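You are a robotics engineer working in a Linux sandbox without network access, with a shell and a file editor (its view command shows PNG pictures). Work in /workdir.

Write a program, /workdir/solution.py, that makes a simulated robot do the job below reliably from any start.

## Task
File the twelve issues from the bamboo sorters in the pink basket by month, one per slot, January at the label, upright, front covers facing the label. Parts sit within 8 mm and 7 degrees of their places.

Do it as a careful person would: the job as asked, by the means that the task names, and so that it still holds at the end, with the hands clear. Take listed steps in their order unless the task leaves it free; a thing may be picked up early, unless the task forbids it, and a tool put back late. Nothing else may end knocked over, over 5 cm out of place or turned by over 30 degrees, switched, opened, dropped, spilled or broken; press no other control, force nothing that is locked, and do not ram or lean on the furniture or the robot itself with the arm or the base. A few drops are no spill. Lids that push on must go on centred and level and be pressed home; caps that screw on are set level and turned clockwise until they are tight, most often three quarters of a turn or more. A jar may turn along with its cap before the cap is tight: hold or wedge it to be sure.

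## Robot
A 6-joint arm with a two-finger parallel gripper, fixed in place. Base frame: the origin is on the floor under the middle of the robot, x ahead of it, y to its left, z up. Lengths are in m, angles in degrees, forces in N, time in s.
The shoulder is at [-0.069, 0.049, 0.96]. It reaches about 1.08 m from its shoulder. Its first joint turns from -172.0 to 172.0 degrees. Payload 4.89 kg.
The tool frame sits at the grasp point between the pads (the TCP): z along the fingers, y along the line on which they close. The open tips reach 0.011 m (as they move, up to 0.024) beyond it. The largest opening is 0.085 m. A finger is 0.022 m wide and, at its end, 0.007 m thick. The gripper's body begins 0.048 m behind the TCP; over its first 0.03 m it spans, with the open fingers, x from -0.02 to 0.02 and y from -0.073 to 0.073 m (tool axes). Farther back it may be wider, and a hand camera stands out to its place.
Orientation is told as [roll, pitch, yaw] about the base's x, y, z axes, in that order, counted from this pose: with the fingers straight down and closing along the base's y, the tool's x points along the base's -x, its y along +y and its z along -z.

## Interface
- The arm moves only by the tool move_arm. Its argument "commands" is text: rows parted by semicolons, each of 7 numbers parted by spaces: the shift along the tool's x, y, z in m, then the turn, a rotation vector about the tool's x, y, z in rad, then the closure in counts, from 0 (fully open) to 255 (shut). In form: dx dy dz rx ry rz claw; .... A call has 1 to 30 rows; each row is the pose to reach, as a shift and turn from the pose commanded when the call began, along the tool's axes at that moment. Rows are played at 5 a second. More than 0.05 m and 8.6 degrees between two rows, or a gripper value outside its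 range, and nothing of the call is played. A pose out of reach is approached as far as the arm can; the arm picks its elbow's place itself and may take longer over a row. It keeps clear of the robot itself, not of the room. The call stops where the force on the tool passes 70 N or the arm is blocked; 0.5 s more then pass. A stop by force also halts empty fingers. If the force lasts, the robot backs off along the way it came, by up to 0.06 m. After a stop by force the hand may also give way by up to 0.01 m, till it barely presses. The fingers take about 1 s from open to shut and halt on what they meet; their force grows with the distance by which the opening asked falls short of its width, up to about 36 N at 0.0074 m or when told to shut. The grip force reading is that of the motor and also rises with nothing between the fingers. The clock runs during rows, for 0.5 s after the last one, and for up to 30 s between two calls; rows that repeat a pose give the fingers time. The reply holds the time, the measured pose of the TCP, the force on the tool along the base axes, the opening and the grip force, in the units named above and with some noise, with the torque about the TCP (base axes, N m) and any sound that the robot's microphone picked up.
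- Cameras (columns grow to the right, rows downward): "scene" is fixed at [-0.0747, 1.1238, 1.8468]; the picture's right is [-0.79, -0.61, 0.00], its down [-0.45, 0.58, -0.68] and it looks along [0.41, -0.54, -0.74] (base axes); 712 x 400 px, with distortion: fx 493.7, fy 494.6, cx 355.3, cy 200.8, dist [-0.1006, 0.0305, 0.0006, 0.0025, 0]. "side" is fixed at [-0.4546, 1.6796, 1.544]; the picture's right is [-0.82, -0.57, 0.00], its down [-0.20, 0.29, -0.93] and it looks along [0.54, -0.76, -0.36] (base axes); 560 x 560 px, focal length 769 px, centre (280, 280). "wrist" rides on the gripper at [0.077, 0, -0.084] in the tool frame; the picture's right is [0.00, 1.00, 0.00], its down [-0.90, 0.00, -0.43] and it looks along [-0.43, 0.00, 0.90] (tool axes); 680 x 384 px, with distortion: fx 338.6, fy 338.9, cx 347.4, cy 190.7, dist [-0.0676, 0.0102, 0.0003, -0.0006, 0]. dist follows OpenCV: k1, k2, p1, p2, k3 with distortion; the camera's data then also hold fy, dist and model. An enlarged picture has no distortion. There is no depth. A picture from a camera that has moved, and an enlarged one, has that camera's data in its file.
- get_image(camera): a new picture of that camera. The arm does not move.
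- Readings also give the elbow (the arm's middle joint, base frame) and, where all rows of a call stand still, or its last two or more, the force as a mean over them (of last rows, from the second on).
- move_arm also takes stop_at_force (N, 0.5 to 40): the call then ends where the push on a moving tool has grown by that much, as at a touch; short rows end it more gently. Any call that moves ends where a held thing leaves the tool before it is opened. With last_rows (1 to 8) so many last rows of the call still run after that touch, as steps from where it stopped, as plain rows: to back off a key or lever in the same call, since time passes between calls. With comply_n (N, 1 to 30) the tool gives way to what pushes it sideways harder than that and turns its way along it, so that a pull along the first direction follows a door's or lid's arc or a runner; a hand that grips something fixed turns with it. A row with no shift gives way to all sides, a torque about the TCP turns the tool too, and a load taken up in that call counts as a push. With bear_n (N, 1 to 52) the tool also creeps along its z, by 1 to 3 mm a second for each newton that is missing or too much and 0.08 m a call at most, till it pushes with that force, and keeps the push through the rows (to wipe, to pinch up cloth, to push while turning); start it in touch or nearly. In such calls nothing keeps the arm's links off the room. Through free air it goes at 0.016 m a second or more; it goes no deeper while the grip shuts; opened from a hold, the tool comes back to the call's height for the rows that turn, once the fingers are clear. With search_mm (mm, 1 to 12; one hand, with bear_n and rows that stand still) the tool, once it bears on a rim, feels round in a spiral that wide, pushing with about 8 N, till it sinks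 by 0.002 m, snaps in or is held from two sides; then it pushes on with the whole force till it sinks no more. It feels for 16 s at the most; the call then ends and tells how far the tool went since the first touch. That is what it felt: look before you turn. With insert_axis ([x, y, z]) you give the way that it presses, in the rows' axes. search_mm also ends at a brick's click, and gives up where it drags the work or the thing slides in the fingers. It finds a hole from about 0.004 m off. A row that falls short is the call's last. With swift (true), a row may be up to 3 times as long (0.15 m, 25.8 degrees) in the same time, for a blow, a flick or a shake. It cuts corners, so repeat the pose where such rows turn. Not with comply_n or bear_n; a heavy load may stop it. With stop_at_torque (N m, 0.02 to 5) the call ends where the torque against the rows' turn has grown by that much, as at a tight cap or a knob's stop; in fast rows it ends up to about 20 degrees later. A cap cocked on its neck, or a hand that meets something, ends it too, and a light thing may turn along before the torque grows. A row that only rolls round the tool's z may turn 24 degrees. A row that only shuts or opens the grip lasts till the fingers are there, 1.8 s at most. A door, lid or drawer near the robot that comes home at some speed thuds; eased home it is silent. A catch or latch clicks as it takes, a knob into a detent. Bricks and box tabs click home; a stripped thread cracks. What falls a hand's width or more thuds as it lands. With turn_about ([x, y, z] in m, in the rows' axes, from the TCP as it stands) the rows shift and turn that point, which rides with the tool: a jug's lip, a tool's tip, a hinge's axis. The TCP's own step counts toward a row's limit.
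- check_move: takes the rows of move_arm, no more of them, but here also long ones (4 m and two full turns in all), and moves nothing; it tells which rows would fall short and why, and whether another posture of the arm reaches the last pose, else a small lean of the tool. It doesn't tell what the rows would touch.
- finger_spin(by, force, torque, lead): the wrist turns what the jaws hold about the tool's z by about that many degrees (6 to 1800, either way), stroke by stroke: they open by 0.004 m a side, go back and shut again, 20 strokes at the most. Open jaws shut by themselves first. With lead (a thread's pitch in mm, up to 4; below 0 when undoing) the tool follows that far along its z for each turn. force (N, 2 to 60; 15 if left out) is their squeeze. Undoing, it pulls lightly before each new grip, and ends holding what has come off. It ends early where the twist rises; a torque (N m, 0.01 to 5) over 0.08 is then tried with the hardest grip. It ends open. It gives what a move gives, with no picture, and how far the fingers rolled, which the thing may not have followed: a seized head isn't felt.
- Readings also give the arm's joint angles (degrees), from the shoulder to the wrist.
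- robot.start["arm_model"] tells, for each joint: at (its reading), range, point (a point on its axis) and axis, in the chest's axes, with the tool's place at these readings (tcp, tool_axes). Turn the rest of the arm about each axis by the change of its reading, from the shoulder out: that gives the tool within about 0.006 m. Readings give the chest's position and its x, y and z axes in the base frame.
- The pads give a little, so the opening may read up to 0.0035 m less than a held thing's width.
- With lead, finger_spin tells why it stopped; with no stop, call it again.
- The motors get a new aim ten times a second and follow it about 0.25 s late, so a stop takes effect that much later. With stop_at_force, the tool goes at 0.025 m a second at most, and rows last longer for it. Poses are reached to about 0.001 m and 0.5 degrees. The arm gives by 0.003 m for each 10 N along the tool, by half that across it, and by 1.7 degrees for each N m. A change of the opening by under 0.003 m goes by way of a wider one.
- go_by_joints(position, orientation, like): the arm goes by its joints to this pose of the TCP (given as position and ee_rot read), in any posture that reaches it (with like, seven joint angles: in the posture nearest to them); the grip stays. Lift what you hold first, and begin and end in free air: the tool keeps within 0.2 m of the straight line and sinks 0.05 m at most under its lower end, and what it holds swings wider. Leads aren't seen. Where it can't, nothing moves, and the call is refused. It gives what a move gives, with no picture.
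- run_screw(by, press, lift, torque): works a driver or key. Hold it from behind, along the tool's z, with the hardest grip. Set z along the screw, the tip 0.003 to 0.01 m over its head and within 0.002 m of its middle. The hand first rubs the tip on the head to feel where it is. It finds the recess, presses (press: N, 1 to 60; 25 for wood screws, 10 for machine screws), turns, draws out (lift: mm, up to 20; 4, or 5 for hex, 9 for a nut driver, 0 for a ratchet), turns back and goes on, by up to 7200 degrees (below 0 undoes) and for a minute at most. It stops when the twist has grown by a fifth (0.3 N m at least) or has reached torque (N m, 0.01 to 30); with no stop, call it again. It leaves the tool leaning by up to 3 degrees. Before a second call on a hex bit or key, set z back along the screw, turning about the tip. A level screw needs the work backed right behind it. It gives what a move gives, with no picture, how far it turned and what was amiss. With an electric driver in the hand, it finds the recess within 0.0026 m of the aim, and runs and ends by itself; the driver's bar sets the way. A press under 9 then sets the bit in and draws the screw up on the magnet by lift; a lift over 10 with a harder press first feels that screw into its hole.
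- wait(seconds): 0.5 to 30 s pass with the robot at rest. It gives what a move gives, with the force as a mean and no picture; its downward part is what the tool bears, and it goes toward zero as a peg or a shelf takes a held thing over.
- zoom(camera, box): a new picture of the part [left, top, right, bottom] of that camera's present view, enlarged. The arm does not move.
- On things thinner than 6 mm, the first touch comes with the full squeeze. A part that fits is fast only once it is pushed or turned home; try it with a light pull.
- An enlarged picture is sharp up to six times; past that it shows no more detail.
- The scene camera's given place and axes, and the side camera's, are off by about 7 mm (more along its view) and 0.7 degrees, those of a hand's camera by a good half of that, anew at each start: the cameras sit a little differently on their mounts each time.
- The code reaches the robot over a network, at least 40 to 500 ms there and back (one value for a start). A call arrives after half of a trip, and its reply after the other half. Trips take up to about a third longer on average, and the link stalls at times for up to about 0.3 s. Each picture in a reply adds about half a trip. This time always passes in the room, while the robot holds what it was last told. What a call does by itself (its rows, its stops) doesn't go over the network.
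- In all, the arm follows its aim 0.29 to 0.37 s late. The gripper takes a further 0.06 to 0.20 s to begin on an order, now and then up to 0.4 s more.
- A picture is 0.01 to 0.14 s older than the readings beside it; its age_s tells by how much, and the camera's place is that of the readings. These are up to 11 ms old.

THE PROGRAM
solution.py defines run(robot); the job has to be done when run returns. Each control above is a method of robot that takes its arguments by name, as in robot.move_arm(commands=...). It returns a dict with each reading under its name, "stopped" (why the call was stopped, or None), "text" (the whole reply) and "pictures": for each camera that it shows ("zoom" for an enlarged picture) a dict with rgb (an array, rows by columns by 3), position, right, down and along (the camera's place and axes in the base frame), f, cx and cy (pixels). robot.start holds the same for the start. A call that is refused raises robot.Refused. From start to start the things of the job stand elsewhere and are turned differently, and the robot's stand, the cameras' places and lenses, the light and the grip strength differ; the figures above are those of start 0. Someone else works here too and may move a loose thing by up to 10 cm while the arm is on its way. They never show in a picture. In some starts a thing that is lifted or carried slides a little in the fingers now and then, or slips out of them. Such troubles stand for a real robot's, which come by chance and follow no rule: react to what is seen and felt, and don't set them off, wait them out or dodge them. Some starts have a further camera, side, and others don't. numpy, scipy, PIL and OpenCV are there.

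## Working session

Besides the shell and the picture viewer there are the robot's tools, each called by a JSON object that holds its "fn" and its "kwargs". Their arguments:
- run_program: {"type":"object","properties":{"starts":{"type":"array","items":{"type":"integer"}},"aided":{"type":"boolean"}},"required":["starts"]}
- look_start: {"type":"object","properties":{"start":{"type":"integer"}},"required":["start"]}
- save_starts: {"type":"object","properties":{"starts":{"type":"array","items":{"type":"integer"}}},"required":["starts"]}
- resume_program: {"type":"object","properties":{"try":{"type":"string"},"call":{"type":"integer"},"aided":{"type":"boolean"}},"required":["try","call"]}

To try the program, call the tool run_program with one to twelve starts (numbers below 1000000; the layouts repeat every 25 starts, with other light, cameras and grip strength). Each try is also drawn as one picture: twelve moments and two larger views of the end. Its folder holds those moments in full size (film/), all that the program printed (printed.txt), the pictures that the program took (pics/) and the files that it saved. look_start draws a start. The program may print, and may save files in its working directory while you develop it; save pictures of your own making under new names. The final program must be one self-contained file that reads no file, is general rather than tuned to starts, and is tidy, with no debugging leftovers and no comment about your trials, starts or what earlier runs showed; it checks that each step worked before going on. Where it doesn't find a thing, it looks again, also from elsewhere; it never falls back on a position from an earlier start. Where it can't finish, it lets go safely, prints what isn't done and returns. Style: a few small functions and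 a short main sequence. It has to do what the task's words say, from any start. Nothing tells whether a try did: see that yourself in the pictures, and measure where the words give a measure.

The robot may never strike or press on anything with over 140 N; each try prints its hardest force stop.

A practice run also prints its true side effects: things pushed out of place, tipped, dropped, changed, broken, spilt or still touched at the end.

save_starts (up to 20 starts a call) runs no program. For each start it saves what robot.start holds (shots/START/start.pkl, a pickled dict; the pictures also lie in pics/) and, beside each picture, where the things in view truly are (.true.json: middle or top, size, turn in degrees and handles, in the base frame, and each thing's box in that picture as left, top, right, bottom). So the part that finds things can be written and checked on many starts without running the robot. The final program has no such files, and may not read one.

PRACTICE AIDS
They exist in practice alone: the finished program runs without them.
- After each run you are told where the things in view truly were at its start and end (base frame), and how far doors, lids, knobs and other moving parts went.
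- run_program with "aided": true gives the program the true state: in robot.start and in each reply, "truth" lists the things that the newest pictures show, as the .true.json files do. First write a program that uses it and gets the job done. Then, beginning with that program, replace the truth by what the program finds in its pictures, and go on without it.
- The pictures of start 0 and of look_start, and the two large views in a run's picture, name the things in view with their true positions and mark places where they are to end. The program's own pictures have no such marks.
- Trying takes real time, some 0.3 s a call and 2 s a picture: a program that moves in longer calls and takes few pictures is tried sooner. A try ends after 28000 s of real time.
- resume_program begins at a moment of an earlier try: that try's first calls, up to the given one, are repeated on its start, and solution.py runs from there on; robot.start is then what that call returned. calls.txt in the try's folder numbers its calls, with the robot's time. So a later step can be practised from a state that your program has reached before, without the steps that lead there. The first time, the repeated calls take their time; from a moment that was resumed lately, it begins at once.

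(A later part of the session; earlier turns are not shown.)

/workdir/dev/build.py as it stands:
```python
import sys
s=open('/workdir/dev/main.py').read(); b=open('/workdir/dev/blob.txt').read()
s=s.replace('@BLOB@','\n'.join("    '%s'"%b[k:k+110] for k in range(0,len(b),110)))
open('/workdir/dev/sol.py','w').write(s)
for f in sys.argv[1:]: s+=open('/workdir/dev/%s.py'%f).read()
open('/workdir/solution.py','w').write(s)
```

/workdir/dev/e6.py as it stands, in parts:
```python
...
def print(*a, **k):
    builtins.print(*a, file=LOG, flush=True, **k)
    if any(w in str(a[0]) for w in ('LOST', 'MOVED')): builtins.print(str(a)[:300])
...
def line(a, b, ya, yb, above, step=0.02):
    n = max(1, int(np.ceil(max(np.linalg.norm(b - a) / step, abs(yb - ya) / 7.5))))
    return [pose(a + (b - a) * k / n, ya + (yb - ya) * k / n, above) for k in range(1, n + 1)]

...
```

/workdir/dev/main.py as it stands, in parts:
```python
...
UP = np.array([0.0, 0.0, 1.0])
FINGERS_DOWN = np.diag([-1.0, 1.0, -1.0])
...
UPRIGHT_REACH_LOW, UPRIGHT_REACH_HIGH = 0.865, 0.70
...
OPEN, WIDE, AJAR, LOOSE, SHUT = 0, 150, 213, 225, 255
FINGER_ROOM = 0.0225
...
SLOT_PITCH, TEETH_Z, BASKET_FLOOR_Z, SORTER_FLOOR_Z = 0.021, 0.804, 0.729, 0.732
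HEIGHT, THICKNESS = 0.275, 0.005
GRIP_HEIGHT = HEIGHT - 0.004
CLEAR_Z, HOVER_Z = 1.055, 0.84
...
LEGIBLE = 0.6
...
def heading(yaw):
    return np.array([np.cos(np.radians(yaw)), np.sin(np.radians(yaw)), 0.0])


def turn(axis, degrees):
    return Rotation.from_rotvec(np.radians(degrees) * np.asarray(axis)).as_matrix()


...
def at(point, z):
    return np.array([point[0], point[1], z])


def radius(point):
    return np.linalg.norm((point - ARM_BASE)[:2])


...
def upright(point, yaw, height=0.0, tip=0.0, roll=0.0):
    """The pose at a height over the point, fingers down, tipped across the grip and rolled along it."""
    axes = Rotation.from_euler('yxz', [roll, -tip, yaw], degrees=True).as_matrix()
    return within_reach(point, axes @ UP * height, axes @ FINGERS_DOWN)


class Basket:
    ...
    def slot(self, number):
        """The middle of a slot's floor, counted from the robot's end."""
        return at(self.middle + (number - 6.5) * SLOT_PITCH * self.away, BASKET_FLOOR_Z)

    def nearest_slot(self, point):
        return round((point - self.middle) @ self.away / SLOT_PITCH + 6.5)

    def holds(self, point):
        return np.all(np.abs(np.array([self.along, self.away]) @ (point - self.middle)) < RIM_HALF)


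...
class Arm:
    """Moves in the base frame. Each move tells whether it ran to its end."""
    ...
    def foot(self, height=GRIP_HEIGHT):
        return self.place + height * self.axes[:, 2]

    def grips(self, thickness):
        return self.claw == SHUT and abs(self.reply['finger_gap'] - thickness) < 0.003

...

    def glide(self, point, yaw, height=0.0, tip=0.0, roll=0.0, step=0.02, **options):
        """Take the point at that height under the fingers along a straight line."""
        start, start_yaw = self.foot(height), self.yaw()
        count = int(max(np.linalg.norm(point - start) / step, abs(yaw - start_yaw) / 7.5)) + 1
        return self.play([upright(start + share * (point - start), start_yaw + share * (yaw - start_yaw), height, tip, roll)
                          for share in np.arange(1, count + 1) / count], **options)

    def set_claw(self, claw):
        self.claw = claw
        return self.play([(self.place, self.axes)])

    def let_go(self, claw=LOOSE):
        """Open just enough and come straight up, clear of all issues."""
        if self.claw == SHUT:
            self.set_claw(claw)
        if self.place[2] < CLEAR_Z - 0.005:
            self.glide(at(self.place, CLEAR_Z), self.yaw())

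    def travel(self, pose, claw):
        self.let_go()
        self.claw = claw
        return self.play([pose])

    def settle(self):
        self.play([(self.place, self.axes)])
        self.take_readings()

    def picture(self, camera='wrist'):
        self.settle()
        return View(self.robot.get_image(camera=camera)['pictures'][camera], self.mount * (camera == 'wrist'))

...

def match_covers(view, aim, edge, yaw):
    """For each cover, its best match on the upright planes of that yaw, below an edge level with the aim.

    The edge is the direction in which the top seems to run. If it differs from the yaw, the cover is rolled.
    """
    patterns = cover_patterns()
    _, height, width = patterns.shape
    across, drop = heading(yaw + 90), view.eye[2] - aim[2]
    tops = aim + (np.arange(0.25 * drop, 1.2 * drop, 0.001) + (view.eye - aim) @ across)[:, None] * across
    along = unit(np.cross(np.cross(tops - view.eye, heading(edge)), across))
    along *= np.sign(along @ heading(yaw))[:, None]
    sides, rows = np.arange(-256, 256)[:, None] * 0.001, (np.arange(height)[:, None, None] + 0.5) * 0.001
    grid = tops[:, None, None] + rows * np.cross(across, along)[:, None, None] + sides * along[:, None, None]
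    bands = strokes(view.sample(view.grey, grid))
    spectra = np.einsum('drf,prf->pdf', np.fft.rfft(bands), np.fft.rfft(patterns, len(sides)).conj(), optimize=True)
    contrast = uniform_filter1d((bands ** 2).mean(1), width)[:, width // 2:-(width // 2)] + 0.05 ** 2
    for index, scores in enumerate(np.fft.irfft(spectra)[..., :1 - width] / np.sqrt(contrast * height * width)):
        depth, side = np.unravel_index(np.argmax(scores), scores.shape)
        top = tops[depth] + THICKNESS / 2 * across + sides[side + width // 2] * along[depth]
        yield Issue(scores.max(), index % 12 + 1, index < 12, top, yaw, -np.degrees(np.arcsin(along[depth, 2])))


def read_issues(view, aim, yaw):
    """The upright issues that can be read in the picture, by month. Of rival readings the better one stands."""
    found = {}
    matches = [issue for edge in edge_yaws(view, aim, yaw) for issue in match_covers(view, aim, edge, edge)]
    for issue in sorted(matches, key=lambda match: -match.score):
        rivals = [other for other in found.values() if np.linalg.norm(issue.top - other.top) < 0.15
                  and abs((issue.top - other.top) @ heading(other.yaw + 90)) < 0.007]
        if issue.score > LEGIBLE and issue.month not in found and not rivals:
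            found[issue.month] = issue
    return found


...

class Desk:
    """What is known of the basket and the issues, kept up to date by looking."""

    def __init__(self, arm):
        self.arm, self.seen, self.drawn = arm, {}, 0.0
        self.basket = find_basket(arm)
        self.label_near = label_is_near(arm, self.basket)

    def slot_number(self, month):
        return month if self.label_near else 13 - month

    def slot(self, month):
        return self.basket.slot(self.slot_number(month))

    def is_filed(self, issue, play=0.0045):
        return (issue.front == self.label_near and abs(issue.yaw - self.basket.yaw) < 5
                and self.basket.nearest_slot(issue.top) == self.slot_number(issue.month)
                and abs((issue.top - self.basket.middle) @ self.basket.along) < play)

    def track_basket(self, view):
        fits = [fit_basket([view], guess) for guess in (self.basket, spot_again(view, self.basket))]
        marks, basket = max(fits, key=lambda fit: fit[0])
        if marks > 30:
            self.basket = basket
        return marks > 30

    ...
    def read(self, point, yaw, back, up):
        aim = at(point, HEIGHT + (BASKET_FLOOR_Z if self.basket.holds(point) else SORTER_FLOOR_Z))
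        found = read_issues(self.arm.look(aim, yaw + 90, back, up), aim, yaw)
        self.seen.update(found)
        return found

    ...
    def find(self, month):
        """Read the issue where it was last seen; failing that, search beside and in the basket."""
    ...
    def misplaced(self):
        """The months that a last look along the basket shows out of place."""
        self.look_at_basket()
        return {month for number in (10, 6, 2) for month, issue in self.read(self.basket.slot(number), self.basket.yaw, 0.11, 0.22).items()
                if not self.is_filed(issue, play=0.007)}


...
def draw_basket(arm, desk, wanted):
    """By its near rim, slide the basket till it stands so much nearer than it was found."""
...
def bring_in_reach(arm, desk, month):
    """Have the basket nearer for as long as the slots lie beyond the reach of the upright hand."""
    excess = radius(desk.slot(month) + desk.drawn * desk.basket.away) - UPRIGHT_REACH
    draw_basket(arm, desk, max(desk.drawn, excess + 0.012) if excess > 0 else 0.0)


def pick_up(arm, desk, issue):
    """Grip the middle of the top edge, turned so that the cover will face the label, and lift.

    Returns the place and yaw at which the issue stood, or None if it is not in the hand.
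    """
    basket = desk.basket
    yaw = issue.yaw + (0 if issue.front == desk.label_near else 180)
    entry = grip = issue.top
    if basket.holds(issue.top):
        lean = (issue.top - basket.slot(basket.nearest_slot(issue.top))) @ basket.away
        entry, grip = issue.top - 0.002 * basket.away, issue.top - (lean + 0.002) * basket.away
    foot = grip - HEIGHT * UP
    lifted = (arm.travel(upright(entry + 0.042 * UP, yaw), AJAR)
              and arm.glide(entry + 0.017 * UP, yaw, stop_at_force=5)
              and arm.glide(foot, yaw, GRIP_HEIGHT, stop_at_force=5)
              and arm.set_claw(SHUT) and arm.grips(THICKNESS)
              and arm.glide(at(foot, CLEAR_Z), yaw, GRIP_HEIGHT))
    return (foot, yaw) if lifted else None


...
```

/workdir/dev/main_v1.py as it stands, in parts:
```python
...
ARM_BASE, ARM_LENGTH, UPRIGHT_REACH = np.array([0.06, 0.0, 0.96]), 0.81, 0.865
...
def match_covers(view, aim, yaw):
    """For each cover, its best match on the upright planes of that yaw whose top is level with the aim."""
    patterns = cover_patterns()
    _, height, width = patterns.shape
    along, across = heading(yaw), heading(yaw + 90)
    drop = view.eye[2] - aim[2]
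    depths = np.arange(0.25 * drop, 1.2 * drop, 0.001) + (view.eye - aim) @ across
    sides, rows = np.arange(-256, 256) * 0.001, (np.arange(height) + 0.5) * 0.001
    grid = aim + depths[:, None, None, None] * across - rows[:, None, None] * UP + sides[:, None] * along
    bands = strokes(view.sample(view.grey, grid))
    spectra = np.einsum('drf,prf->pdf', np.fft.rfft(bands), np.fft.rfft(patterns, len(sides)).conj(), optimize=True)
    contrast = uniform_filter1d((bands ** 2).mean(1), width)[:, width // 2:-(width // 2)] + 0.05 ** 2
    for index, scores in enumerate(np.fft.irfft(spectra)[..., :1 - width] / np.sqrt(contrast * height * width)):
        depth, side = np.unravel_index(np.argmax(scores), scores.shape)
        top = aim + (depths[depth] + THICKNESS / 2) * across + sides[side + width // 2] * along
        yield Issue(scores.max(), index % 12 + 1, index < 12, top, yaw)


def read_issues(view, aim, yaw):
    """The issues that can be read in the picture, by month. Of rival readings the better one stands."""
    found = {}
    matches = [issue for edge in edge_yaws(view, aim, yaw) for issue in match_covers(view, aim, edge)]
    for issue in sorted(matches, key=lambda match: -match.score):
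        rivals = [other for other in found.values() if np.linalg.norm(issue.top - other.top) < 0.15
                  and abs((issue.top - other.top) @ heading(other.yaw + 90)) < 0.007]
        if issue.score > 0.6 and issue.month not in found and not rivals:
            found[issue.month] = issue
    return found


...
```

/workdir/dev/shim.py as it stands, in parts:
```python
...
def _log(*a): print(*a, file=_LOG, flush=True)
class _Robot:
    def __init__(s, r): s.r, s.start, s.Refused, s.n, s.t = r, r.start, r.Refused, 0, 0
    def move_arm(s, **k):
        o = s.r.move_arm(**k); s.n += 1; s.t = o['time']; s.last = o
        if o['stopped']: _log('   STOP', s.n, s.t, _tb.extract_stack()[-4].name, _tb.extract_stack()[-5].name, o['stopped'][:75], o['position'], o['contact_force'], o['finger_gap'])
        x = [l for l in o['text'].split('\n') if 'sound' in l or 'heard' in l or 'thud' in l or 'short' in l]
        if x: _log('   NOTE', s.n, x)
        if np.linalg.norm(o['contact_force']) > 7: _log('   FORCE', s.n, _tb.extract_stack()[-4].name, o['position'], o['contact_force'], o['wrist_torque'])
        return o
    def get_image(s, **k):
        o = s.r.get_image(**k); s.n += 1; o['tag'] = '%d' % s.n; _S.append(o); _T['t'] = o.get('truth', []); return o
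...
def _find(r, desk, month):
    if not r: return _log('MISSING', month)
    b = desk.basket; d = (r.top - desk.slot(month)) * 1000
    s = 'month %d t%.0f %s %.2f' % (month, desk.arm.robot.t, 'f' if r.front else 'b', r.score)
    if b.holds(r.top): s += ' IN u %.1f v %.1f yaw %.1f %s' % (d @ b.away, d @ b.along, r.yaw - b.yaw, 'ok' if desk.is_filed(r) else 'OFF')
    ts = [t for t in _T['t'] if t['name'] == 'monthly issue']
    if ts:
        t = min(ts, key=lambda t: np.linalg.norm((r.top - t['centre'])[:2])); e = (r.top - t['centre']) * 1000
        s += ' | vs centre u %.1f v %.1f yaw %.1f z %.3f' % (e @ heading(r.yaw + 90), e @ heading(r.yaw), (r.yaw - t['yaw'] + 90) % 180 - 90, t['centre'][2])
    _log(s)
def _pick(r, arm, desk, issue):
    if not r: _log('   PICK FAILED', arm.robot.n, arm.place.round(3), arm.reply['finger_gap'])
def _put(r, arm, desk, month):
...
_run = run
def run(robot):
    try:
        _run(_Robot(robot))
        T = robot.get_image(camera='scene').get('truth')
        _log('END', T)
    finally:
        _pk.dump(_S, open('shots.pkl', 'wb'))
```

```bash
cd /workdir && python3 - <<'EOF'
s=open('dev/main.py').read(); o=open('dev/main_v1.py').read()
def rep(a,b):
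    global s
    assert s.count(a)==1,(s.count(a),a)
    s=s.replace(a,b)
# back to the plain matcher for now
a=s.index("def match_covers"); b=s.index("class Desk")
s=s[:a]+o[o.index("def match_covers"):o.index("class Desk")].replace("top, yaw)\n","top, yaw, 0.0)\n").replace("issue.score > 0.6","issue.score > LEGIBLE")+s[b:]
rep('''    def is_filed(self, issue, play=0.0045):
        return (issue.front == self.label_near and abs(issue.yaw - self.basket.yaw) < 5
                and self.basket.nearest_slot(issue.top) == self.slot_number(issue.month)
                and abs((issue.top - self.basket.middle) @ self.basket.along) < play)
''','''    def is_filed(self, issue, shift=0.0045, lean=0.006):
        """Whether it faces the label from its slot, shifted along it and leaning to the robot no more than that."""
        offset = issue.top - self.slot(issue.month)
        return (issue.front == self.label_near and abs(issue.yaw - self.basket.yaw) < 5 and not issue.roll
                and abs(offset @ self.basket.along) < shift and -lean < offset @ self.basket.away < 0.014)

    def sidestep(self, issue):
        """How far the hand has to keep to one side of the issue for the fingers to clear its neighbours."""
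        offsets = [other.top - issue.top for other in self.seen.values() if other.month != issue.month]
        gaps = [offset @ heading(issue.yaw + 90) for offset in offsets if np.linalg.norm(offset) < 0.05]
        least = max([gap + FINGER_ROOM for gap in gaps if gap < 0] + [-0.02])
        most = min([gap - FINGER_ROOM for gap in gaps if gap > 0] + [0.02])
        return np.clip(np.clip(0, least, most) if least < most else (least + most) / 2, -0.008, 0.008)

    def way_in(self, month):
        """The slot over which to come down: one that the upright hand reaches, if the way on from it is free."""
        own = self.slot_number(month)
        taken = [self.basket.nearest_slot(other.top) for other in self.seen.values()
                 if other.month != month and self.basket.holds(other.top)]
        near = [number for number in range(1, own + 1) if radius(self.basket.slot(number)) < UPRIGHT_REACH_HIGH]
        return None if min(taken, default=own) < own else max(near, default=1)
''')
rep("if not self.is_filed(issue, play=0.007)}","if not self.is_filed(issue, shift=0.007, lean=0.011)}")
rep("- UPRIGHT_REACH\n","- UPRIGHT_REACH_LOW\n")
a=s.index("def pick_up")
s=s[:a]+'''def pick_up(arm, desk, issue, nudge):
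    """Grip the middle of the top edge, turned so that the cover will face the label, and lift.

    The thin fingertips go in first and take the issue aside, to make room for the thicker part behind them.
    """
    yaw = issue.yaw + (0 if issue.front == desk.label_near else 180)
    aside = (desk.sidestep(issue) + nudge) * heading(issue.yaw + 90)
    entry, grip = issue.top + 0.35 * aside, issue.top + aside
    return (arm.travel(upright(entry + 0.042 * UP, yaw), AJAR)
            and arm.glide(entry + 0.020 * UP, yaw, stop_at_force=5)
            and arm.glide(grip + 0.020 * UP, yaw, claw=LOOSE, stop_at_force=5)
            and arm.glide(grip - HEIGHT * UP, yaw, GRIP_HEIGHT, stop_at_force=5)
            and arm.set_claw(SHUT) and arm.grips(THICKNESS)
            and arm.glide(at(grip, CLEAR_Z), yaw, GRIP_HEIGHT))


def lower(arm, floor, yaw, tip=0.0):
    """Feel the held issue down into a slot, trying a little to either side where it sticks."""
    for nudge in (0, 0.004, -0.004, 0.008, -0.008):
        aim = floor + nudge * heading(yaw + 90)
        if not (arm.grips(THICKNESS) and arm.glide(at(aim, HOVER_Z), yaw, GRIP_HEIGHT, tip, stop_at_force=6)):
            break
        arm.glide(aim, yaw, GRIP_HEIGHT, tip, stop_at_force=8)
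        if arm.foot()[2] < TEETH_Z - 0.03:
            return True
        if arm.grips(THICKNESS):
            arm.glide(at(arm.foot(), HOVER_Z), yaw, GRIP_HEIGHT)
            arm.settle()
    if arm.grips(THICKNESS):
        arm.glide(at(arm.foot(), CLEAR_Z), yaw, GRIP_HEIGHT)
        arm.settle()
    return False


def put_in_slot(arm, desk, month):
    """Come down over an empty slot, go into its own tipped clear of the issue behind, and straighten up."""
    def carry(number, z, shift=0.0):
        point = at(desk.basket.slot(number) + shift * desk.basket.along, z)
        return arm.grips(THICKNESS) and arm.glide(point, desk.basket.yaw, GRIP_HEIGHT)

    own, way_in = desk.slot_number(month), desk.way_in(month)
    if not (carry(way_in or own, CLEAR_Z, -0.06) and desk.track_basket(arm.picture()) and carry(way_in or own, CLEAR_Z)):
        return False
    if way_in and not (carry(way_in, HOVER_Z) and desk.track_basket(arm.picture()) and carry(own, HOVER_Z)):
        return False
    seated = lower(arm, desk.slot(month), desk.basket.yaw, tip=-1.2)
    if seated:
        arm.glide(at(desk.slot(month), arm.foot()[2]), desk.basket.yaw, GRIP_HEIGHT, tip=0.7)
    return seated


def put_back(arm, issue):
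    """Return the held issue to where it was taken from."""
    yaw = issue.yaw + 180 * round((arm.yaw() - issue.yaw) / 180)
    return (all(arm.glide(at(point, CLEAR_Z), yaw, GRIP_HEIGHT) for point in (arm.foot(), issue.top))
            and lower(arm, issue.top - HEIGHT * UP, yaw))


def file_issue(arm, desk, month):
    """Move the issue till it is seen to stand in its slot."""
    refused = 0
    for nudge in (0, 0, -0.005, 0.005) * 3:
        issue = desk.find(month)
        if not issue or desk.is_filed(issue) or refused == 2:
            return issue and desk.is_filed(issue)
        if pick_up(arm, desk, issue, nudge) and not put_in_slot(arm, desk, month) and arm.grips(THICKNESS):
            refused += 1
            put_back(arm, issue)
        yaw = desk.basket.yaw if desk.basket.holds(arm.foot()) else issue.yaw
        desk.seen[month] = issue._replace(top=arm.foot() + HEIGHT * UP, yaw=yaw)
        arm.let_go()
    return False


def file_all(arm, desk, left):
    """File these months from the far end on, striking each off. One that fails would stand in the way of the rest."""
    for month in sorted(left, key=desk.slot_number, reverse=True):
        bring_in_reach(arm, desk, month)
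        if not file_issue(arm, desk, month):
            return
        left.remove(month)


def run(robot):
    arm, left = Arm(robot), set(range(1, 13))
    try:
        desk = Desk(arm)
        for _ in range(3):
            file_all(arm, desk, left)
            draw_basket(arm, desk, 0.0)
            if left:
                break
            left = desk.misplaced()
            if not left:
                break
    except (Trouble, robot.Refused) as reason:
        print('Stopped:', reason)
    arm.let_go()
    print('Not filed: ' + ', '.join(calendar.month_name[month] for month in sorted(left)) if left else 'All twelve are filed.')
'''
rep('''roll=0.0, step=0.02, **options):
        """Take the point at that height under the fingers along a straight line."""
''','''roll=0.0, step=0.02, claw=None, **options):
        """Take the point at that height under the fingers along a straight line."""
        self.claw = claw or self.claw
''')
open('dev/main.py','w').write(s)

s=open('dev/shim.py').read()
rep("def _pick(r, arm, desk, issue):\n","def _pick(r, arm, desk, issue, nudge):\n    if abs(desk.sidestep(issue)) > 1e-4: _log('   sidestep %.4f nudge %.3f' % (desk.sidestep(issue), nudge))\n")
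rep('''        o = s.r.move_arm(**k); s.n += 1; s.t = o['time']; s.last = o
''','''        if s.t > _CAP: raise KeyboardInterrupt
        fake = _fault(s, k)
        o = s.r.move_arm(**k); s.n += 1; s.t = o['time']; s.last = o
        if fake and not o['stopped']:
            p = ' '.join(['0'] * 6)
            s.r.move_arm(commands=p + ' 222'); o = s.r.move_arm(commands=p + ' 255;' + p + ' 255;' + p + ' 255'); s.n += 2; o['stopped'] = 'FAKE ' + fake
''')
rep("class _Robot:","_CAP = 1900\ndef _fault(s, k): return None\nclass _Robot:")
rep('''        _run(_Robot(robot))
''','''        try: _run(_Robot(robot))
        except KeyboardInterrupt: _log('TIME CAP')
''')
rep("if not r: return _log('MISSING', month)","if not r: return _log('MISSING', month, [t for t in _T['t'] if t['name'] == 'monthly issue' and (t['tilt'] > 3 or not 0.862 < t['centre'][2] < 0.874)])")
open('dev/shim.py','w').write(s)
open('dev/fault.py','w').write('''

import random as _rd
_CAP = 1100
def _fault(s, k):
    f = sys._getframe(2)
    while f and f.f_code.co_name != 'carry': f = f.f_back
    if not f or f.f_locals['z'] != HOVER_Z or 'commands' not in k: return None
    rows = k['commands'].split('; ')
    down = float(rows[-1].split()[2]) > 0.1
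    if len(rows) < 2 or _rd.random() > (0.35 if down else 0.5): return None
    k['commands'] = '; '.join(rows[:_rd.randint(1, len(rows) - (not down))])
    if not down:
        r = [float(x) for x in k['commands'].split('; ')[-1].split()]; r[1] += _rd.uniform(-0.01, 0.01)
        k['commands'] += '; ' + ' '.join('%.5f' % x for x in r[:6]) + ' 255'
    return 'down' if down else 'level'
import sys
''')
EOF
python3 dev/build.py shim fault && python3 -c "
import sys; sys.path.insert(0,'dev')
from sol import *
print(upright(np.array([.5,.4,.73]),-45,.271,1.2))
print(turn(heading(-45),-1.2)@turn(UP,-45)@FINGERS_DOWN)
import solution"
```

```text
(array([0.50401311, 0.40401311, 1.00094057]), array([[-7.07106781e-01,  7.06951701e-01, -1.48085271e-02],
       [ 7.07106781e-01,  7.06951701e-01, -1.48085271e-02],
       [ 8.67361738e-19, -2.09424199e-02, -9.99780683e-01]]))
[[-7.07106781e-01  7.06951701e-01 -1.48085271e-02]
 [ 7.07106781e-01  7.06951701e-01 -1.48085271e-02]
 [-2.53517207e-18 -2.09424199e-02 -9.99780683e-01]]
```

{"fn": "run_program", "kwargs": {"starts": [50,51,52,53,54,55,56,57,58,59,60,61], "aided": true}}

```text
start 50: the program ran to its end; ended at 227 s after 87 calls; force stops 0; side effects: none; picture: runs/011_start50/film.png
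truly, at the start (base frame, m): slotted basket middle [0.552, 0.54, 0.769], turned -42.0 degrees; monthly issue middle [0.234, 0.66, 0.87], turned -41.0 degrees; monthly issue middle [0.258, 0.683, 0.87], turned -41.0 degrees; monthly issue middle [0.281, 0.709, 0.87], turned 139.0 degrees; monthly issue middle [0.301, 0.736, 0.87], turned 139.0 degrees; monthly issue middle [0.328, 0.758, 0.87], turned -41.0 degrees; monthly issue middle [0.348, 0.786, 0.87], turned -41.0 degrees; monthly issue middle [0.628, 0.243, 0.87], turned -49.0 degrees; monthly issue middle [0.654, 0.265, 0.87], turned -49.0 degrees; monthly issue middle [0.684, 0.283, 0.87], turned 131.0 degrees; monthly issue middle [0.709, 0.306, 0.87], turned -49.0 degrees; monthly issue middle [0.735, 0.328, 0.87], turned -49.0 degrees; monthly issue middle [0.759, 0.352, 0.87], turned -49.0 degrees
truly, at the end (base frame, m): slotted basket middle [0.552, 0.54, 0.769], turned -42.0 degrees; monthly issue middle [0.234, 0.66, 0.87], turned -41.0 degrees; monthly issue middle [0.258, 0.683, 0.87], turned -41.0 degrees; monthly issue middle [0.281, 0.709, 0.87], turned 139.0 degrees; monthly issue middle [0.301, 0.736, 0.87], turned 139.0 degrees; monthly issue middle [0.328, 0.758, 0.87], turned -41.0 degrees; monthly issue middle [0.348, 0.786, 0.87], turned -41.0 degrees; monthly issue middle [0.628, 0.243, 0.87], turned -49.0 degrees; monthly issue middle [0.654, 0.265, 0.87], turned -49.0 degrees; monthly issue middle [0.684, 0.283, 0.87], turned 131.0 degrees; monthly issue middle [0.525, 0.507, 0.813], turned -42.0 degrees; monthly issue middle [0.735, 0.328, 0.87], turned -49.0 degrees; monthly issue middle [0.759, 0.352, 0.87], turned -49.0 degrees
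Not filed: January, February, March, April, May, June, July, August, September, October, November, December

start 51: the program ran to its end; ended at 628 s after 244 calls; force stops 0; side effects: issue oct was dropped, not set down; issue dec was dropped, not set down; picture: runs/011_start51/film.png
truly, at the start (base frame, m): slotted basket middle [0.597, 0.541, 0.769], turned -48.0 degrees; monthly issue middle [0.312, 0.653, 0.87], turned -40.0 degrees; monthly issue middle [0.336, 0.677, 0.87], turned -40.0 degrees; monthly issue middle [0.358, 0.703, 0.87], turned 140.0 degrees; monthly issue middle [0.378, 0.731, 0.87], turned 140.0 degrees; monthly issue middle [0.404, 0.753, 0.87], turned -40.0 degrees; monthly issue middle [0.424, 0.781, 0.87], turned -40.0 degrees; monthly issue middle [0.72, 0.252, 0.87], turned -36.0 degrees; monthly issue middle [0.739, 0.28, 0.87], turned -36.0 degrees; monthly issue middle [0.764, 0.304, 0.87], turned 144.0 degrees; monthly issue middle [0.784, 0.331, 0.87], turned -36.0 degrees; monthly issue middle [0.804, 0.359, 0.87], turned -36.0 degrees; monthly issue middle [0.821, 0.388, 0.87], turned -36.0 degrees; bamboo sorter middle [0.77, 0.317, 0.757], turned -36.0 degrees
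truly, at the end (base frame, m): slotted basket middle [0.582, 0.554, 0.769], turned -47.0 degrees; monthly issue middle [0.312, 0.653, 0.87], turned -40.0 degrees; monthly issue middle [0.336, 0.677, 0.87], turned -40.0 degrees; monthly issue middle [0.651, 0.617, 0.866], turned -47.0 degrees; monthly issue middle [0.378, 0.731, 0.87], turned 140.0 degrees; monthly issue middle [0.404, 0.753, 0.87], turned -40.0 degrees; monthly issue middle [0.424, 0.781, 0.87], turned -40.0 degrees; monthly issue middle [0.52, 0.497, 0.815], turned -47.0 degrees; monthly issue middle [0.739, 0.28, 0.87], turned -36.0 degrees; monthly issue middle [0.764, 0.304, 0.87], turned 144.0 degrees; monthly issue middle [0.668, 0.635, 0.867], turned -47.0 degrees; monthly issue middle [0.804, 0.359, 0.87], turned -36.0 degrees; monthly issue middle [0.821, 0.388, 0.87], turned -36.0 degrees
truly, parts that move: front half of issue eighteen turns from 0 (shut) to 178 (open) degrees: -0 at the start, -0 to -0 on the way, -0 at the end
Not filed: January, February, March, April, May, June, July, August, September, October

start 52: the program ran to its end; ended at 477 s after 219 calls; force stops 0; side effects: issue dec was dropped, not set down; picture: runs/011_start52/film.png
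truly, at the start (base frame, m): slotted basket middle [0.54, 0.514, 0.769], turned -46.0 degrees; monthly issue middle [0.256, 0.636, 0.87], turned -50.0 degrees; monthly issue middle [0.284, 0.655, 0.87], turned -50.0 degrees; monthly issue middle [0.31, 0.677, 0.87], turned 130.0 degrees; monthly issue middle [0.334, 0.702, 0.87], turned 130.0 degrees; monthly issue middle [0.363, 0.719, 0.87], turned -50.0 degrees; monthly issue middle [0.387, 0.743, 0.87], turned -50.0 degrees; monthly issue middle [0.674, 0.219, 0.87], turned -43.0 degrees; monthly issue middle [0.697, 0.244, 0.87], turned -43.0 degrees; monthly issue middle [0.724, 0.265, 0.87], turned 137.0 degrees; monthly issue middle [0.747, 0.29, 0.87], turned -43.0 degrees; monthly issue middle [0.77, 0.315, 0.87], turned -43.0 degrees; monthly issue middle [0.791, 0.342, 0.87], turned -43.0 degrees; bamboo sorter middle [0.731, 0.277, 0.757], turned -43.0 degrees
truly, at the end (base frame, m): slotted basket middle [0.54, 0.514, 0.769], turned -46.0 degrees; monthly issue middle [0.256, 0.636, 0.87], turned -50.0 degrees; monthly issue middle [0.284, 0.655, 0.87], turned -50.0 degrees; monthly issue middle [0.608, 0.584, 0.866], turned -46.0 degrees; monthly issue middle [0.334, 0.702, 0.87], turned 130.0 degrees; monthly issue middle [0.363, 0.719, 0.87], turned -50.0 degrees; monthly issue middle [0.387, 0.743, 0.87], turned -50.0 degrees; monthly issue middle [0.595, 0.571, 0.934], turned -46.0 degrees; monthly issue middle [0.697, 0.244, 0.87], turned -43.0 degrees; monthly issue middle [0.724, 0.265, 0.87], turned 137.0 degrees; monthly issue middle [0.624, 0.594, 0.866], turned -46.0 degrees; monthly issue middle [0.77, 0.315, 0.87], turned -43.0 degrees; monthly issue middle [0.791, 0.342, 0.87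], turned -43.0 degrees
truly, parts that move: parcel scale tare button slides from 0 (shut) to 2 (open) mm: -0 at the start, -0 to -0 on the way, -0 at the end; front half of issue eighteen turns from 0 (shut) to 178 (open) degrees: -0 at the start, -0 to -0 on the way, -0 at the end
Not filed: January, February, March, April, May, June, July, August, September, October

start 53: the program ran to its end; ended at 227 s after 97 calls; force stops 0; side effects: none; picture: runs/011_start53/film.png
truly, at the start (base frame, m): slotted basket middle [0.605, 0.478, 0.769], turned -46.0 degrees; monthly issue middle [0.303, 0.593, 0.87], turned -50.0 degrees; monthly issue middle [0.331, 0.613, 0.87], turned -50.0 degrees; monthly issue middle [0.357, 0.634, 0.87], turned 130.0 degrees; monthly issue middle [0.381, 0.658, 0.87], turned 130.0 degrees; monthly issue middle [0.411, 0.676, 0.87], turned -50.0 degrees; monthly issue middle [0.435, 0.7, 0.87], turned -50.0 degrees; monthly issue middle [0.702, 0.177, 0.87], turned -39.0 degrees; monthly issue middle [0.724, 0.203, 0.87], turned -39.0 degrees; monthly issue middle [0.75, 0.225, 0.87], turned 141.0 degrees; monthly issue middle [0.771, 0.252, 0.87], turned -39.0 degrees; monthly issue middle [0.793, 0.278, 0.87], turned -39.0 degrees; monthly issue middle [0.812, 0.306, 0.87], turned -39.0 degrees
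truly, at the end (base frame, m): slotted basket middle [0.605, 0.478, 0.769], turned -46.0 degrees; monthly issue middle [0.303, 0.593, 0.87], turned -50.0 degrees; monthly issue middle [0.331, 0.613, 0.87], turned -50.0 degrees; monthly issue middle [0.357, 0.634, 0.87], turned 130.0 degrees; monthly issue middle [0.381, 0.658, 0.87], turned 130.0 degrees; monthly issue middle [0.411, 0.676, 0.87], turned -50.0 degrees; monthly issue middle [0.435, 0.7, 0.87], turned -50.0 degrees; monthly issue middle [0.702, 0.177, 0.87], turned -39.0 degrees; monthly issue middle [0.724, 0.203, 0.87], turned -39.0 degrees; monthly issue middle [0.75, 0.225, 0.87], turned 141.0 degrees; monthly issue middle [0.708, 0.557, 0.819], turned -47.0 degrees; monthly issue middle [0.793, 0.278, 0.87], turned -39.0 degrees; monthly issue middle [0.812, 0.306, 0.87], turned -39.0 degrees
truly, parts that move: parcel scale tare button slides from 0 (shut) to 2 (open) mm: -0 at the start, -0 to -0 on the way, -0 at the end
Not filed: January, February, March, April, May, June, July, August, September, October, November, December

start 54: the program ran to its end; ended at 532 s after 221 calls; force stops 0; side effects: none; picture: runs/011_start54/film.png
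truly, at the start (base frame, m): slotted basket middle [0.664, 0.527, 0.769], turned -46.0 degrees; monthly issue middle [0.349, 0.615, 0.87], turned -45.0 degrees; monthly issue middle [0.375, 0.637, 0.87], turned -45.0 degrees; monthly issue middle [0.399, 0.661, 0.87], turned 135.0 degrees; monthly issue middle [0.421, 0.687, 0.87], turned 135.0 degrees; monthly issue middle [0.45, 0.706, 0.87], turned -45.0 degrees; monthly issue middle [0.472, 0.733, 0.87], turned -45.0 degrees; monthly issue middle [0.761, 0.209, 0.87], turned -35.0 degrees; monthly issue middle [0.781, 0.237, 0.87], turned -35.0 degrees; monthly issue middle [0.805, 0.261, 0.87], turned 145.0 degrees; monthly issue middle [0.825, 0.289, 0.87], turned -35.0 degrees; monthly issue middle [0.844, 0.317, 0.87], turned -35.0 degrees; monthly issue middle [0.861, 0.347, 0.87], turned -35.0 degrees
truly, at the end (base frame, m): slotted basket middle [0.664, 0.523, 0.769], turned -46.0 degrees; monthly issue middle [0.349, 0.615, 0.87], turned -45.0 degrees; monthly issue middle [0.375, 0.637, 0.87], turned -45.0 degrees; monthly issue middle [0.722, 0.581, 0.911], turned -46.0 degrees; monthly issue middle [0.421, 0.687, 0.87], turned 135.0 degrees; monthly issue middle [0.45, 0.706, 0.87], turned -45.0 degrees; monthly issue middle [0.472, 0.733, 0.87], turned -45.0 degrees; monthly issue middle [0.762, 0.209, 0.87], turned -35.0 degrees; monthly issue middle [0.781, 0.237, 0.87], turned -35.0 degrees; monthly issue middle [0.805, 0.261, 0.87], turned 145.0 degrees; monthly issue middle [0.746, 0.609, 0.866], turned -46.0 degrees; monthly issue middle [0.844, 0.317, 0.87], turned -35.0 degrees; monthly issue middle [0.861, 0.347, 0.87], turned -35.0 degrees
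truly, parts that move: parcel scale tare button slides from 0 (shut) to 2 (open) mm: -0 at the start, -0 to -0 on the way, -0 at the end; front half of issue eighteen turns from 0 (shut) to 178 (open) degrees: -0 at the start, -0 to -0 on the way, -0 at the end
Not filed: January, February, March, April, May, June, July, August, September, October, November

start 55: the program ran to its end; ended at 488 s after 223 calls; force stops 0; side effects: issue oct was dropped, not set down; issue nov was dropped, not set down; issue dec was dropped, not set down; picture: runs/011_start55/film.png
truly, at the start (base frame, m): slotted basket middle [0.443, 0.552, 0.769], turned -50.0 degrees; monthly issue middle [0.162, 0.66, 0.87], turned -42.0 degrees; monthly issue middle [0.187, 0.683, 0.87], turned -42.0 degrees; monthly issue middle [0.21, 0.708, 0.87], turned 138.0 degrees; monthly issue middle [0.23, 0.735, 0.87], turned 138.0 degrees; monthly issue middle [0.258, 0.756, 0.87], turned -42.0 degrees; monthly issue middle [0.278, 0.784, 0.87], turned -42.0 degrees; monthly issue middle [0.589, 0.232, 0.87], turned -40.0 degrees; monthly issue middle [0.611, 0.258, 0.87], turned -40.0 degrees; monthly issue middle [0.637, 0.28, 0.87], turned 140.0 degrees; monthly issue middle [0.659, 0.306, 0.87], turned -40.0 degrees; monthly issue middle [0.681, 0.332, 0.87], turned -40.0 degrees; monthly issue middle [0.701, 0.36, 0.87], turned -40.0 degrees; bamboo sorter middle [0.644, 0.292, 0.757], turned -40.0 degrees
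truly, at the end (base frame, m): slotted basket middle [0.443, 0.552, 0.769], turned -50.0 degrees; monthly issue middle [0.162, 0.66, 0.87], turned -42.0 degrees; monthly issue middle [0.187, 0.683, 0.87], turned -42.0 degrees; monthly issue middle [0.52, 0.612, 0.866], turned -50.0 degrees; monthly issue middle [0.23, 0.735, 0.87], turned 138.0 degrees; monthly issue middle [0.258, 0.756, 0.87], turned -42.0 degrees; monthly issue middle [0.278, 0.784, 0.87], turned -42.0 degrees; monthly issue middle [0.51, 0.606, 0.937], turned -50.0 degrees; monthly issue middle [0.611, 0.258, 0.87], turned -40.0 degrees; monthly issue middle [0.637, 0.28, 0.87], turned 140.0 degrees; monthly issue middle [0.533, 0.63, 0.866], turned -50.0 degrees; monthly issue middle [0.681, 0.332, 0.87], turned -40.0 degrees; monthly issue middle [0.701, 0.36, 0.87], turned -40.0 degrees
truly, parts that move: front half of issue eighteen turns from 0 (shut) to 178 (open) degrees: -0 at the start, -0 to -0 on the way, -0 at the end
Not filed: January, February, March, April, May, June, July, August, September, October

start 56: the program ran to its end; ended at 560 s after 258 calls; force stops 0; side effects: none; picture: runs/011_start56/film.png
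truly, at the start (base frame, m): slotted basket middle [0.583, 0.526, 0.769], turned -48.0 degrees; monthly issue middle [0.309, 0.655, 0.87], turned -36.0 degrees; monthly issue middle [0.331, 0.681, 0.87], turned -36.0 degrees; monthly issue middle [0.351, 0.709, 0.87], turned 144.0 degrees; monthly issue middle [0.369, 0.738, 0.87], turned 144.0 degrees; monthly issue middle [0.393, 0.762, 0.87], turned -36.0 degrees; monthly issue middle [0.411, 0.792, 0.87], turned -36.0 degrees; monthly issue middle [0.692, 0.246, 0.87], turned -45.0 degrees; monthly issue middle [0.716, 0.27, 0.87], turned -45.0 degrees; monthly issue middle [0.744, 0.29, 0.87], turned 135.0 degrees; monthly issue middle [0.768, 0.314, 0.87], turned -45.0 degrees; monthly issue middle [0.792, 0.338, 0.87], turned -45.0 degrees; monthly issue middle [0.814, 0.364, 0.87], turned -45.0 degrees; bamboo sorter middle [0.363, 0.725, 0.757], turned -36.0 degrees
truly, at the end (base frame, m): slotted basket middle [0.583, 0.526, 0.769], turned -48.0 degrees; monthly issue middle [0.309, 0.655, 0.87], turned -36.0 degrees; monthly issue middle [0.331, 0.681, 0.87], turned -36.0 degrees; monthly issue middle [0.523, 0.468, 0.815], turned -47.0 degrees; monthly issue middle [0.369, 0.738, 0.87], turned 144.0 degrees; monthly issue middle [0.393, 0.762, 0.87], turned -36.0 degrees; monthly issue middle [0.411, 0.792, 0.87], turned -36.0 degrees; monthly issue middle [0.692, 0.246, 0.87], turned -45.0 degrees; monthly issue middle [0.716, 0.27, 0.87], turned -45.0 degrees; monthly issue middle [0.744, 0.29, 0.87], turned 135.0 degrees; monthly issue middle [0.667, 0.606, 0.866], turned -48.0 degrees; monthly issue middle [0.792, 0.338, 0.87], turned -45.0 degrees; monthly issue middle [0.814, 0.364, 0.87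], turned -45.0 degrees
truly, parts that move: parcel scale tare button slides from 0 (shut) to 2 (open) mm: -0 at the start, -0 to -0 on the way, -0 at the end; front half of issue eighteen turns from 0 (shut) to 178 (open) degrees: -0 at the start, -0 to -0 on the way, -0 at the end
Not filed: January, February, March, April, May, June, July, August, September, October, November

start 57: the program ran to its end; ended at 223 s after 90 calls; force stops 0; side effects: none; picture: runs/011_start57/film.png
truly, at the start (base frame, m): slotted basket middle [0.483, 0.512, 0.769], turned -44.0 degrees; monthly issue middle [0.201, 0.622, 0.87], turned -49.0 degrees; monthly issue middle [0.229, 0.642, 0.87], turned -49.0 degrees; monthly issue middle [0.254, 0.664, 0.87], turned 131.0 degrees; monthly issue middle [0.278, 0.689, 0.87], turned 131.0 degrees; monthly issue middle [0.308, 0.706, 0.87], turned -49.0 degrees; monthly issue middle [0.332, 0.731, 0.87], turned -49.0 degrees; monthly issue middle [0.58, 0.239, 0.87], turned -44.0 degrees; monthly issue middle [0.604, 0.263, 0.87], turned -44.0 degrees; monthly issue middle [0.632, 0.284, 0.87], turned 136.0 degrees; monthly issue middle [0.655, 0.308, 0.87], turned -44.0 degrees; monthly issue middle [0.679, 0.332, 0.87], turned -44.0 degrees; monthly issue middle [0.701, 0.359, 0.87], turned -44.0 degrees; bamboo sorter middle [0.639, 0.295, 0.757], turned -44.0 degrees
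truly, at the end (base frame, m): slotted basket middle [0.483, 0.512, 0.769], turned -44.0 degrees; monthly issue middle [0.201, 0.622, 0.87], turned -49.0 degrees; monthly issue middle [0.229, 0.642, 0.87], turned -49.0 degrees; monthly issue middle [0.254, 0.664, 0.87], turned 131.0 degrees; monthly issue middle [0.278, 0.689, 0.87], turned 131.0 degrees; monthly issue middle [0.308, 0.706, 0.87], turned -49.0 degrees; monthly issue middle [0.332, 0.731, 0.87], turned -49.0 degrees; monthly issue middle [0.58, 0.239, 0.87], turned -44.0 degrees; monthly issue middle [0.604, 0.263, 0.87], turned -44.0 degrees; monthly issue middle [0.632, 0.284, 0.87], turned 136.0 degrees; monthly issue middle [0.662, 0.698, 0.789], turned -44.0 degrees; monthly issue middle [0.679, 0.332, 0.87], turned -44.0 degrees; monthly issue middle [0.701, 0.359, 0.87], turned -44.0 degrees
truly, parts that move: parcel scale tare button slides from 0 (shut) to 2 (open) mm: -0 at the start, -0 to -0 on the way, -0 at the end
Not filed: January, February, March, April, May, June, July, August, September, October, November, December

start 58: the program ran to its end; ended at 493 s after 205 calls; force stops 0; side effects: none; picture: runs/011_start58/film.png
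truly, at the start (base frame, m): slotted basket middle [0.569, 0.6, 0.769], turned -43.0 degrees; monthly issue middle [0.278, 0.686, 0.87], turned -45.0 degrees; monthly issue middle [0.304, 0.708, 0.87], turned -45.0 degrees; monthly issue middle [0.328, 0.732, 0.87], turned 135.0 degrees; monthly issue middle [0.35, 0.758, 0.87], turned 135.0 degrees; monthly issue middle [0.378, 0.778, 0.87], turned -45.0 degrees; monthly issue middle [0.4, 0.804, 0.87], turned -45.0 degrees; monthly issue middle [0.663, 0.318, 0.87], turned -65.0 degrees; monthly issue middle [0.694, 0.333, 0.87], turned -65.0 degrees; monthly issue middle [0.727, 0.342, 0.87], turned 115.0 degrees; monthly issue middle [0.758, 0.357, 0.87], turned -65.0 degrees; monthly issue middle [0.789, 0.371, 0.87], turned -65.0 degrees; monthly issue middle [0.818, 0.388, 0.87], turned -65.0 degrees
truly, at the end (base frame, m): slotted basket middle [0.532, 0.567, 0.769], turned -43.0 degrees; monthly issue middle [0.278, 0.686, 0.87], turned -45.0 degrees; monthly issue middle [0.304, 0.708, 0.87], turned -45.0 degrees; monthly issue middle [0.488, 0.521, 0.814], turned -43.0 degrees; monthly issue middle [0.35, 0.758, 0.87], turned 135.0 degrees; monthly issue middle [0.378, 0.778, 0.87], turned -45.0 degrees; monthly issue middle [0.4, 0.804, 0.87], turned -45.0 degrees; monthly issue middle [0.663, 0.318, 0.87], turned -65.0 degrees; monthly issue middle [0.694, 0.333, 0.87], turned -65.0 degrees; monthly issue middle [0.727, 0.342, 0.87], turned 115.0 degrees; monthly issue middle [0.611, 0.651, 0.866], turned -43.0 degrees; monthly issue middle [0.789, 0.371, 0.87], turned -65.0 degrees; monthly issue middle [0.818, 0.388, 0.87], turned -65.0 degrees
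truly, parts that move: front half of issue eighteen turns from 0 (shut) to 178 (open) degrees: -0 at the start, -0 to -0 on the way, -0 at the end
Not filed: January, February, March, April, May, June, July, August, September, October, November

start 59: the program ran to its end; ended at 873 s after 366 calls; force stops 0; side effects: issue dec was dropped, not set down; issue sep was dropped, not set down; issue nov was dropped, not set down; picture: runs/011_start59/film.png
truly, at the start (base frame, m): slotted basket middle [0.61, 0.499, 0.769], turned -47.0 degrees; monthly issue middle [0.349, 0.615, 0.87], turned -45.0 degrees; monthly issue middle [0.375, 0.637, 0.87], turned -45.0 degrees; monthly issue middle [0.399, 0.661, 0.87], turned 135.0 degrees; monthly issue middle [0.421, 0.687, 0.87], turned 135.0 degrees; monthly issue middle [0.449, 0.707, 0.87], turned -45.0 degrees; monthly issue middle [0.471, 0.733, 0.87], turned -45.0 degrees; monthly issue middle [0.733, 0.236, 0.87], turned -49.0 degrees; monthly issue middle [0.759, 0.258, 0.87], turned -49.0 degrees; monthly issue middle [0.788, 0.275, 0.87], turned 131.0 degrees; monthly issue middle [0.814, 0.298, 0.87], turned -49.0 degrees; monthly issue middle [0.84, 0.32, 0.87], turned -49.0 degrees; monthly issue middle [0.864, 0.344, 0.87], turned -49.0 degrees
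truly, at the end (base frame, m): slotted basket middle [0.61, 0.499, 0.769], turned -47.0 degrees; monthly issue middle [0.349, 0.615, 0.87], turned -45.0 degrees; monthly issue middle [0.375, 0.637, 0.87], turned -45.0 degrees; monthly issue middle [0.681, 0.565, 0.867], turned -47.0 degrees; monthly issue middle [0.421, 0.687, 0.87], turned 135.0 degrees; monthly issue middle [0.65, 0.537, 0.866], turned -47.0 degrees; monthly issue middle [0.471, 0.733, 0.87], turned -45.0 degrees; monthly issue middle [0.663, 0.549, 0.866], turned -47.0 degrees; monthly issue middle [0.759, 0.258, 0.87], turned -49.0 degrees; monthly issue middle [0.789, 0.275, 0.87], turned 131.0 degrees; monthly issue middle [0.696, 0.58, 0.867], turned -47.0 degrees; monthly issue middle [0.84, 0.32, 0.87], turned -49.0 degrees; monthly issue middle [0.628, 0.521, 0.93], turned -47.0 degrees
truly, parts that move: parcel scale tare button slides from 0 (shut) to 2 (open) mm: -0 at the start, -0 to -0 on the way, -0 at the end; front half of issue eighteen turns from 0 (shut) to 178 (open) degrees: -0 at the start, -0 to -0 on the way, -0 at the end
Not filed: January, February, March, April, May, June, July, August

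start 60: the program ran to its end; ended at 316 s after 131 calls; force stops 0; side effects: none; picture: runs/011_start60/film.png
truly, at the start (base frame, m): slotted basket middle [0.545, 0.577, 0.769], turned -37.0 degrees; monthly issue middle [0.228, 0.662, 0.87], turned -45.0 degrees; monthly issue middle [0.254, 0.684, 0.87], turned -45.0 degrees; monthly issue middle [0.278, 0.708, 0.87], turned 135.0 degrees; monthly issue middle [0.3, 0.734, 0.87], turned 135.0 degrees; monthly issue middle [0.328, 0.754, 0.87], turned -45.0 degrees; monthly issue middle [0.35, 0.78, 0.87], turned -45.0 degrees; monthly issue middle [0.648, 0.258, 0.87], turned -43.0 degrees; monthly issue middle [0.671, 0.283, 0.87], turned -43.0 degrees; monthly issue middle [0.698, 0.304, 0.87], turned 137.0 degrees; monthly issue middle [0.721, 0.329, 0.87], turned -43.0 degrees; monthly issue middle [0.744, 0.354, 0.87], turned -43.0 degrees; monthly issue middle [0.765, 0.381, 0.87], turned -43.0 degrees
truly, at the end (base frame, m): slotted basket middle [0.542, 0.574, 0.769], turned -37.0 degrees; monthly issue middle [0.228, 0.662, 0.87], turned -45.0 degrees; monthly issue middle [0.254, 0.684, 0.87], turned -45.0 degrees; monthly issue middle [0.278, 0.708, 0.87], turned 135.0 degrees; monthly issue middle [0.3, 0.734, 0.87], turned 135.0 degrees; monthly issue middle [0.328, 0.754, 0.87], turned -45.0 degrees; monthly issue middle [0.35, 0.78, 0.87], turned -45.0 degrees; monthly issue middle [0.648, 0.258, 0.87], turned -43.0 degrees; monthly issue middle [0.671, 0.283, 0.87], turned -43.0 degrees; monthly issue middle [0.698, 0.304, 0.87], turned 137.0 degrees; monthly issue middle [0.671, 0.747, 0.797], turned -36.0 degrees; monthly issue middle [0.744, 0.354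, 0.87], turned -43.0 degrees; monthly issue middle [0.765, 0.381, 0.87], turned -43.0 degrees
Not filed: January, February, March, April, May, June, July, August, September, October, November, December

start 61: the program ran to its end; ended at 587 s after 237 calls; force stops 0; side effects: issue dec was dropped, not set down; issue oct was dropped, not set down; picture: runs/011_start61/film.png
truly, at the start (base frame, m): slotted basket middle [0.508, 0.569, 0.769], turned -42.0 degrees; monthly issue middle [0.2, 0.694, 0.87], turned -39.0 degrees; monthly issue middle [0.224, 0.719, 0.87], turned -39.0 degrees; monthly issue middle [0.246, 0.745, 0.87], turned 141.0 degrees; monthly issue middle [0.265, 0.773, 0.87], turned 141.0 degrees; monthly issue middle [0.291, 0.796, 0.87], turned -39.0 degrees; monthly issue middle [0.31, 0.824, 0.87], turned -39.0 degrees; monthly issue middle [0.608, 0.279, 0.87], turned -43.0 degrees; monthly issue middle [0.631, 0.303, 0.87], turned -43.0 degrees; monthly issue middle [0.659, 0.324, 0.87], turned 137.0 degrees; monthly issue middle [0.682, 0.349, 0.87], turned -43.0 degrees; monthly issue middle [0.706, 0.374, 0.87], turned -43.0 degrees; monthly issue middle [0.727, 0.4, 0.87], turned -43.0 degrees
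truly, at the end (base frame, m): slotted basket middle [0.508, 0.569, 0.769], turned -42.0 degrees; monthly issue middle [0.2, 0.694, 0.87], turned -39.0 degrees; monthly issue middle [0.224, 0.719, 0.87], turned -39.0 degrees; monthly issue middle [0.569, 0.641, 0.866], turned -42.0 degrees; monthly issue middle [0.265, 0.773, 0.87], turned 141.0 degrees; monthly issue middle [0.291, 0.796, 0.87], turned -39.0 degrees; monthly issue middle [0.31, 0.824, 0.87], turned -39.0 degrees; monthly issue middle [0.451, 0.508, 0.815], turned -42.0 degrees; monthly issue middle [0.631, 0.303, 0.87], turned -43.0 degrees; monthly issue middle [0.659, 0.324, 0.87], turned 137.0 degrees; monthly issue middle [0.583, 0.656, 0.866], turned -42.0 degrees; monthly issue middle [0.706, 0.374, 0.87], turned -43.0 degrees; monthly issue middle [0.727, 0.401, 0.87], turned -43.0 degrees
truly, parts that move: parcel scale tare button slides from 0 (shut) to 2 (open) mm: -0 at the start, -0 to -0 on the way, -0 at the end; front half of issue eighteen turns from 0 (shut) to 178 (open) degrees: -0 at the start, -0 to -0 on the way, -0 at the end
Not filed: January, February, March, April, May, June, July, August, September, October
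```

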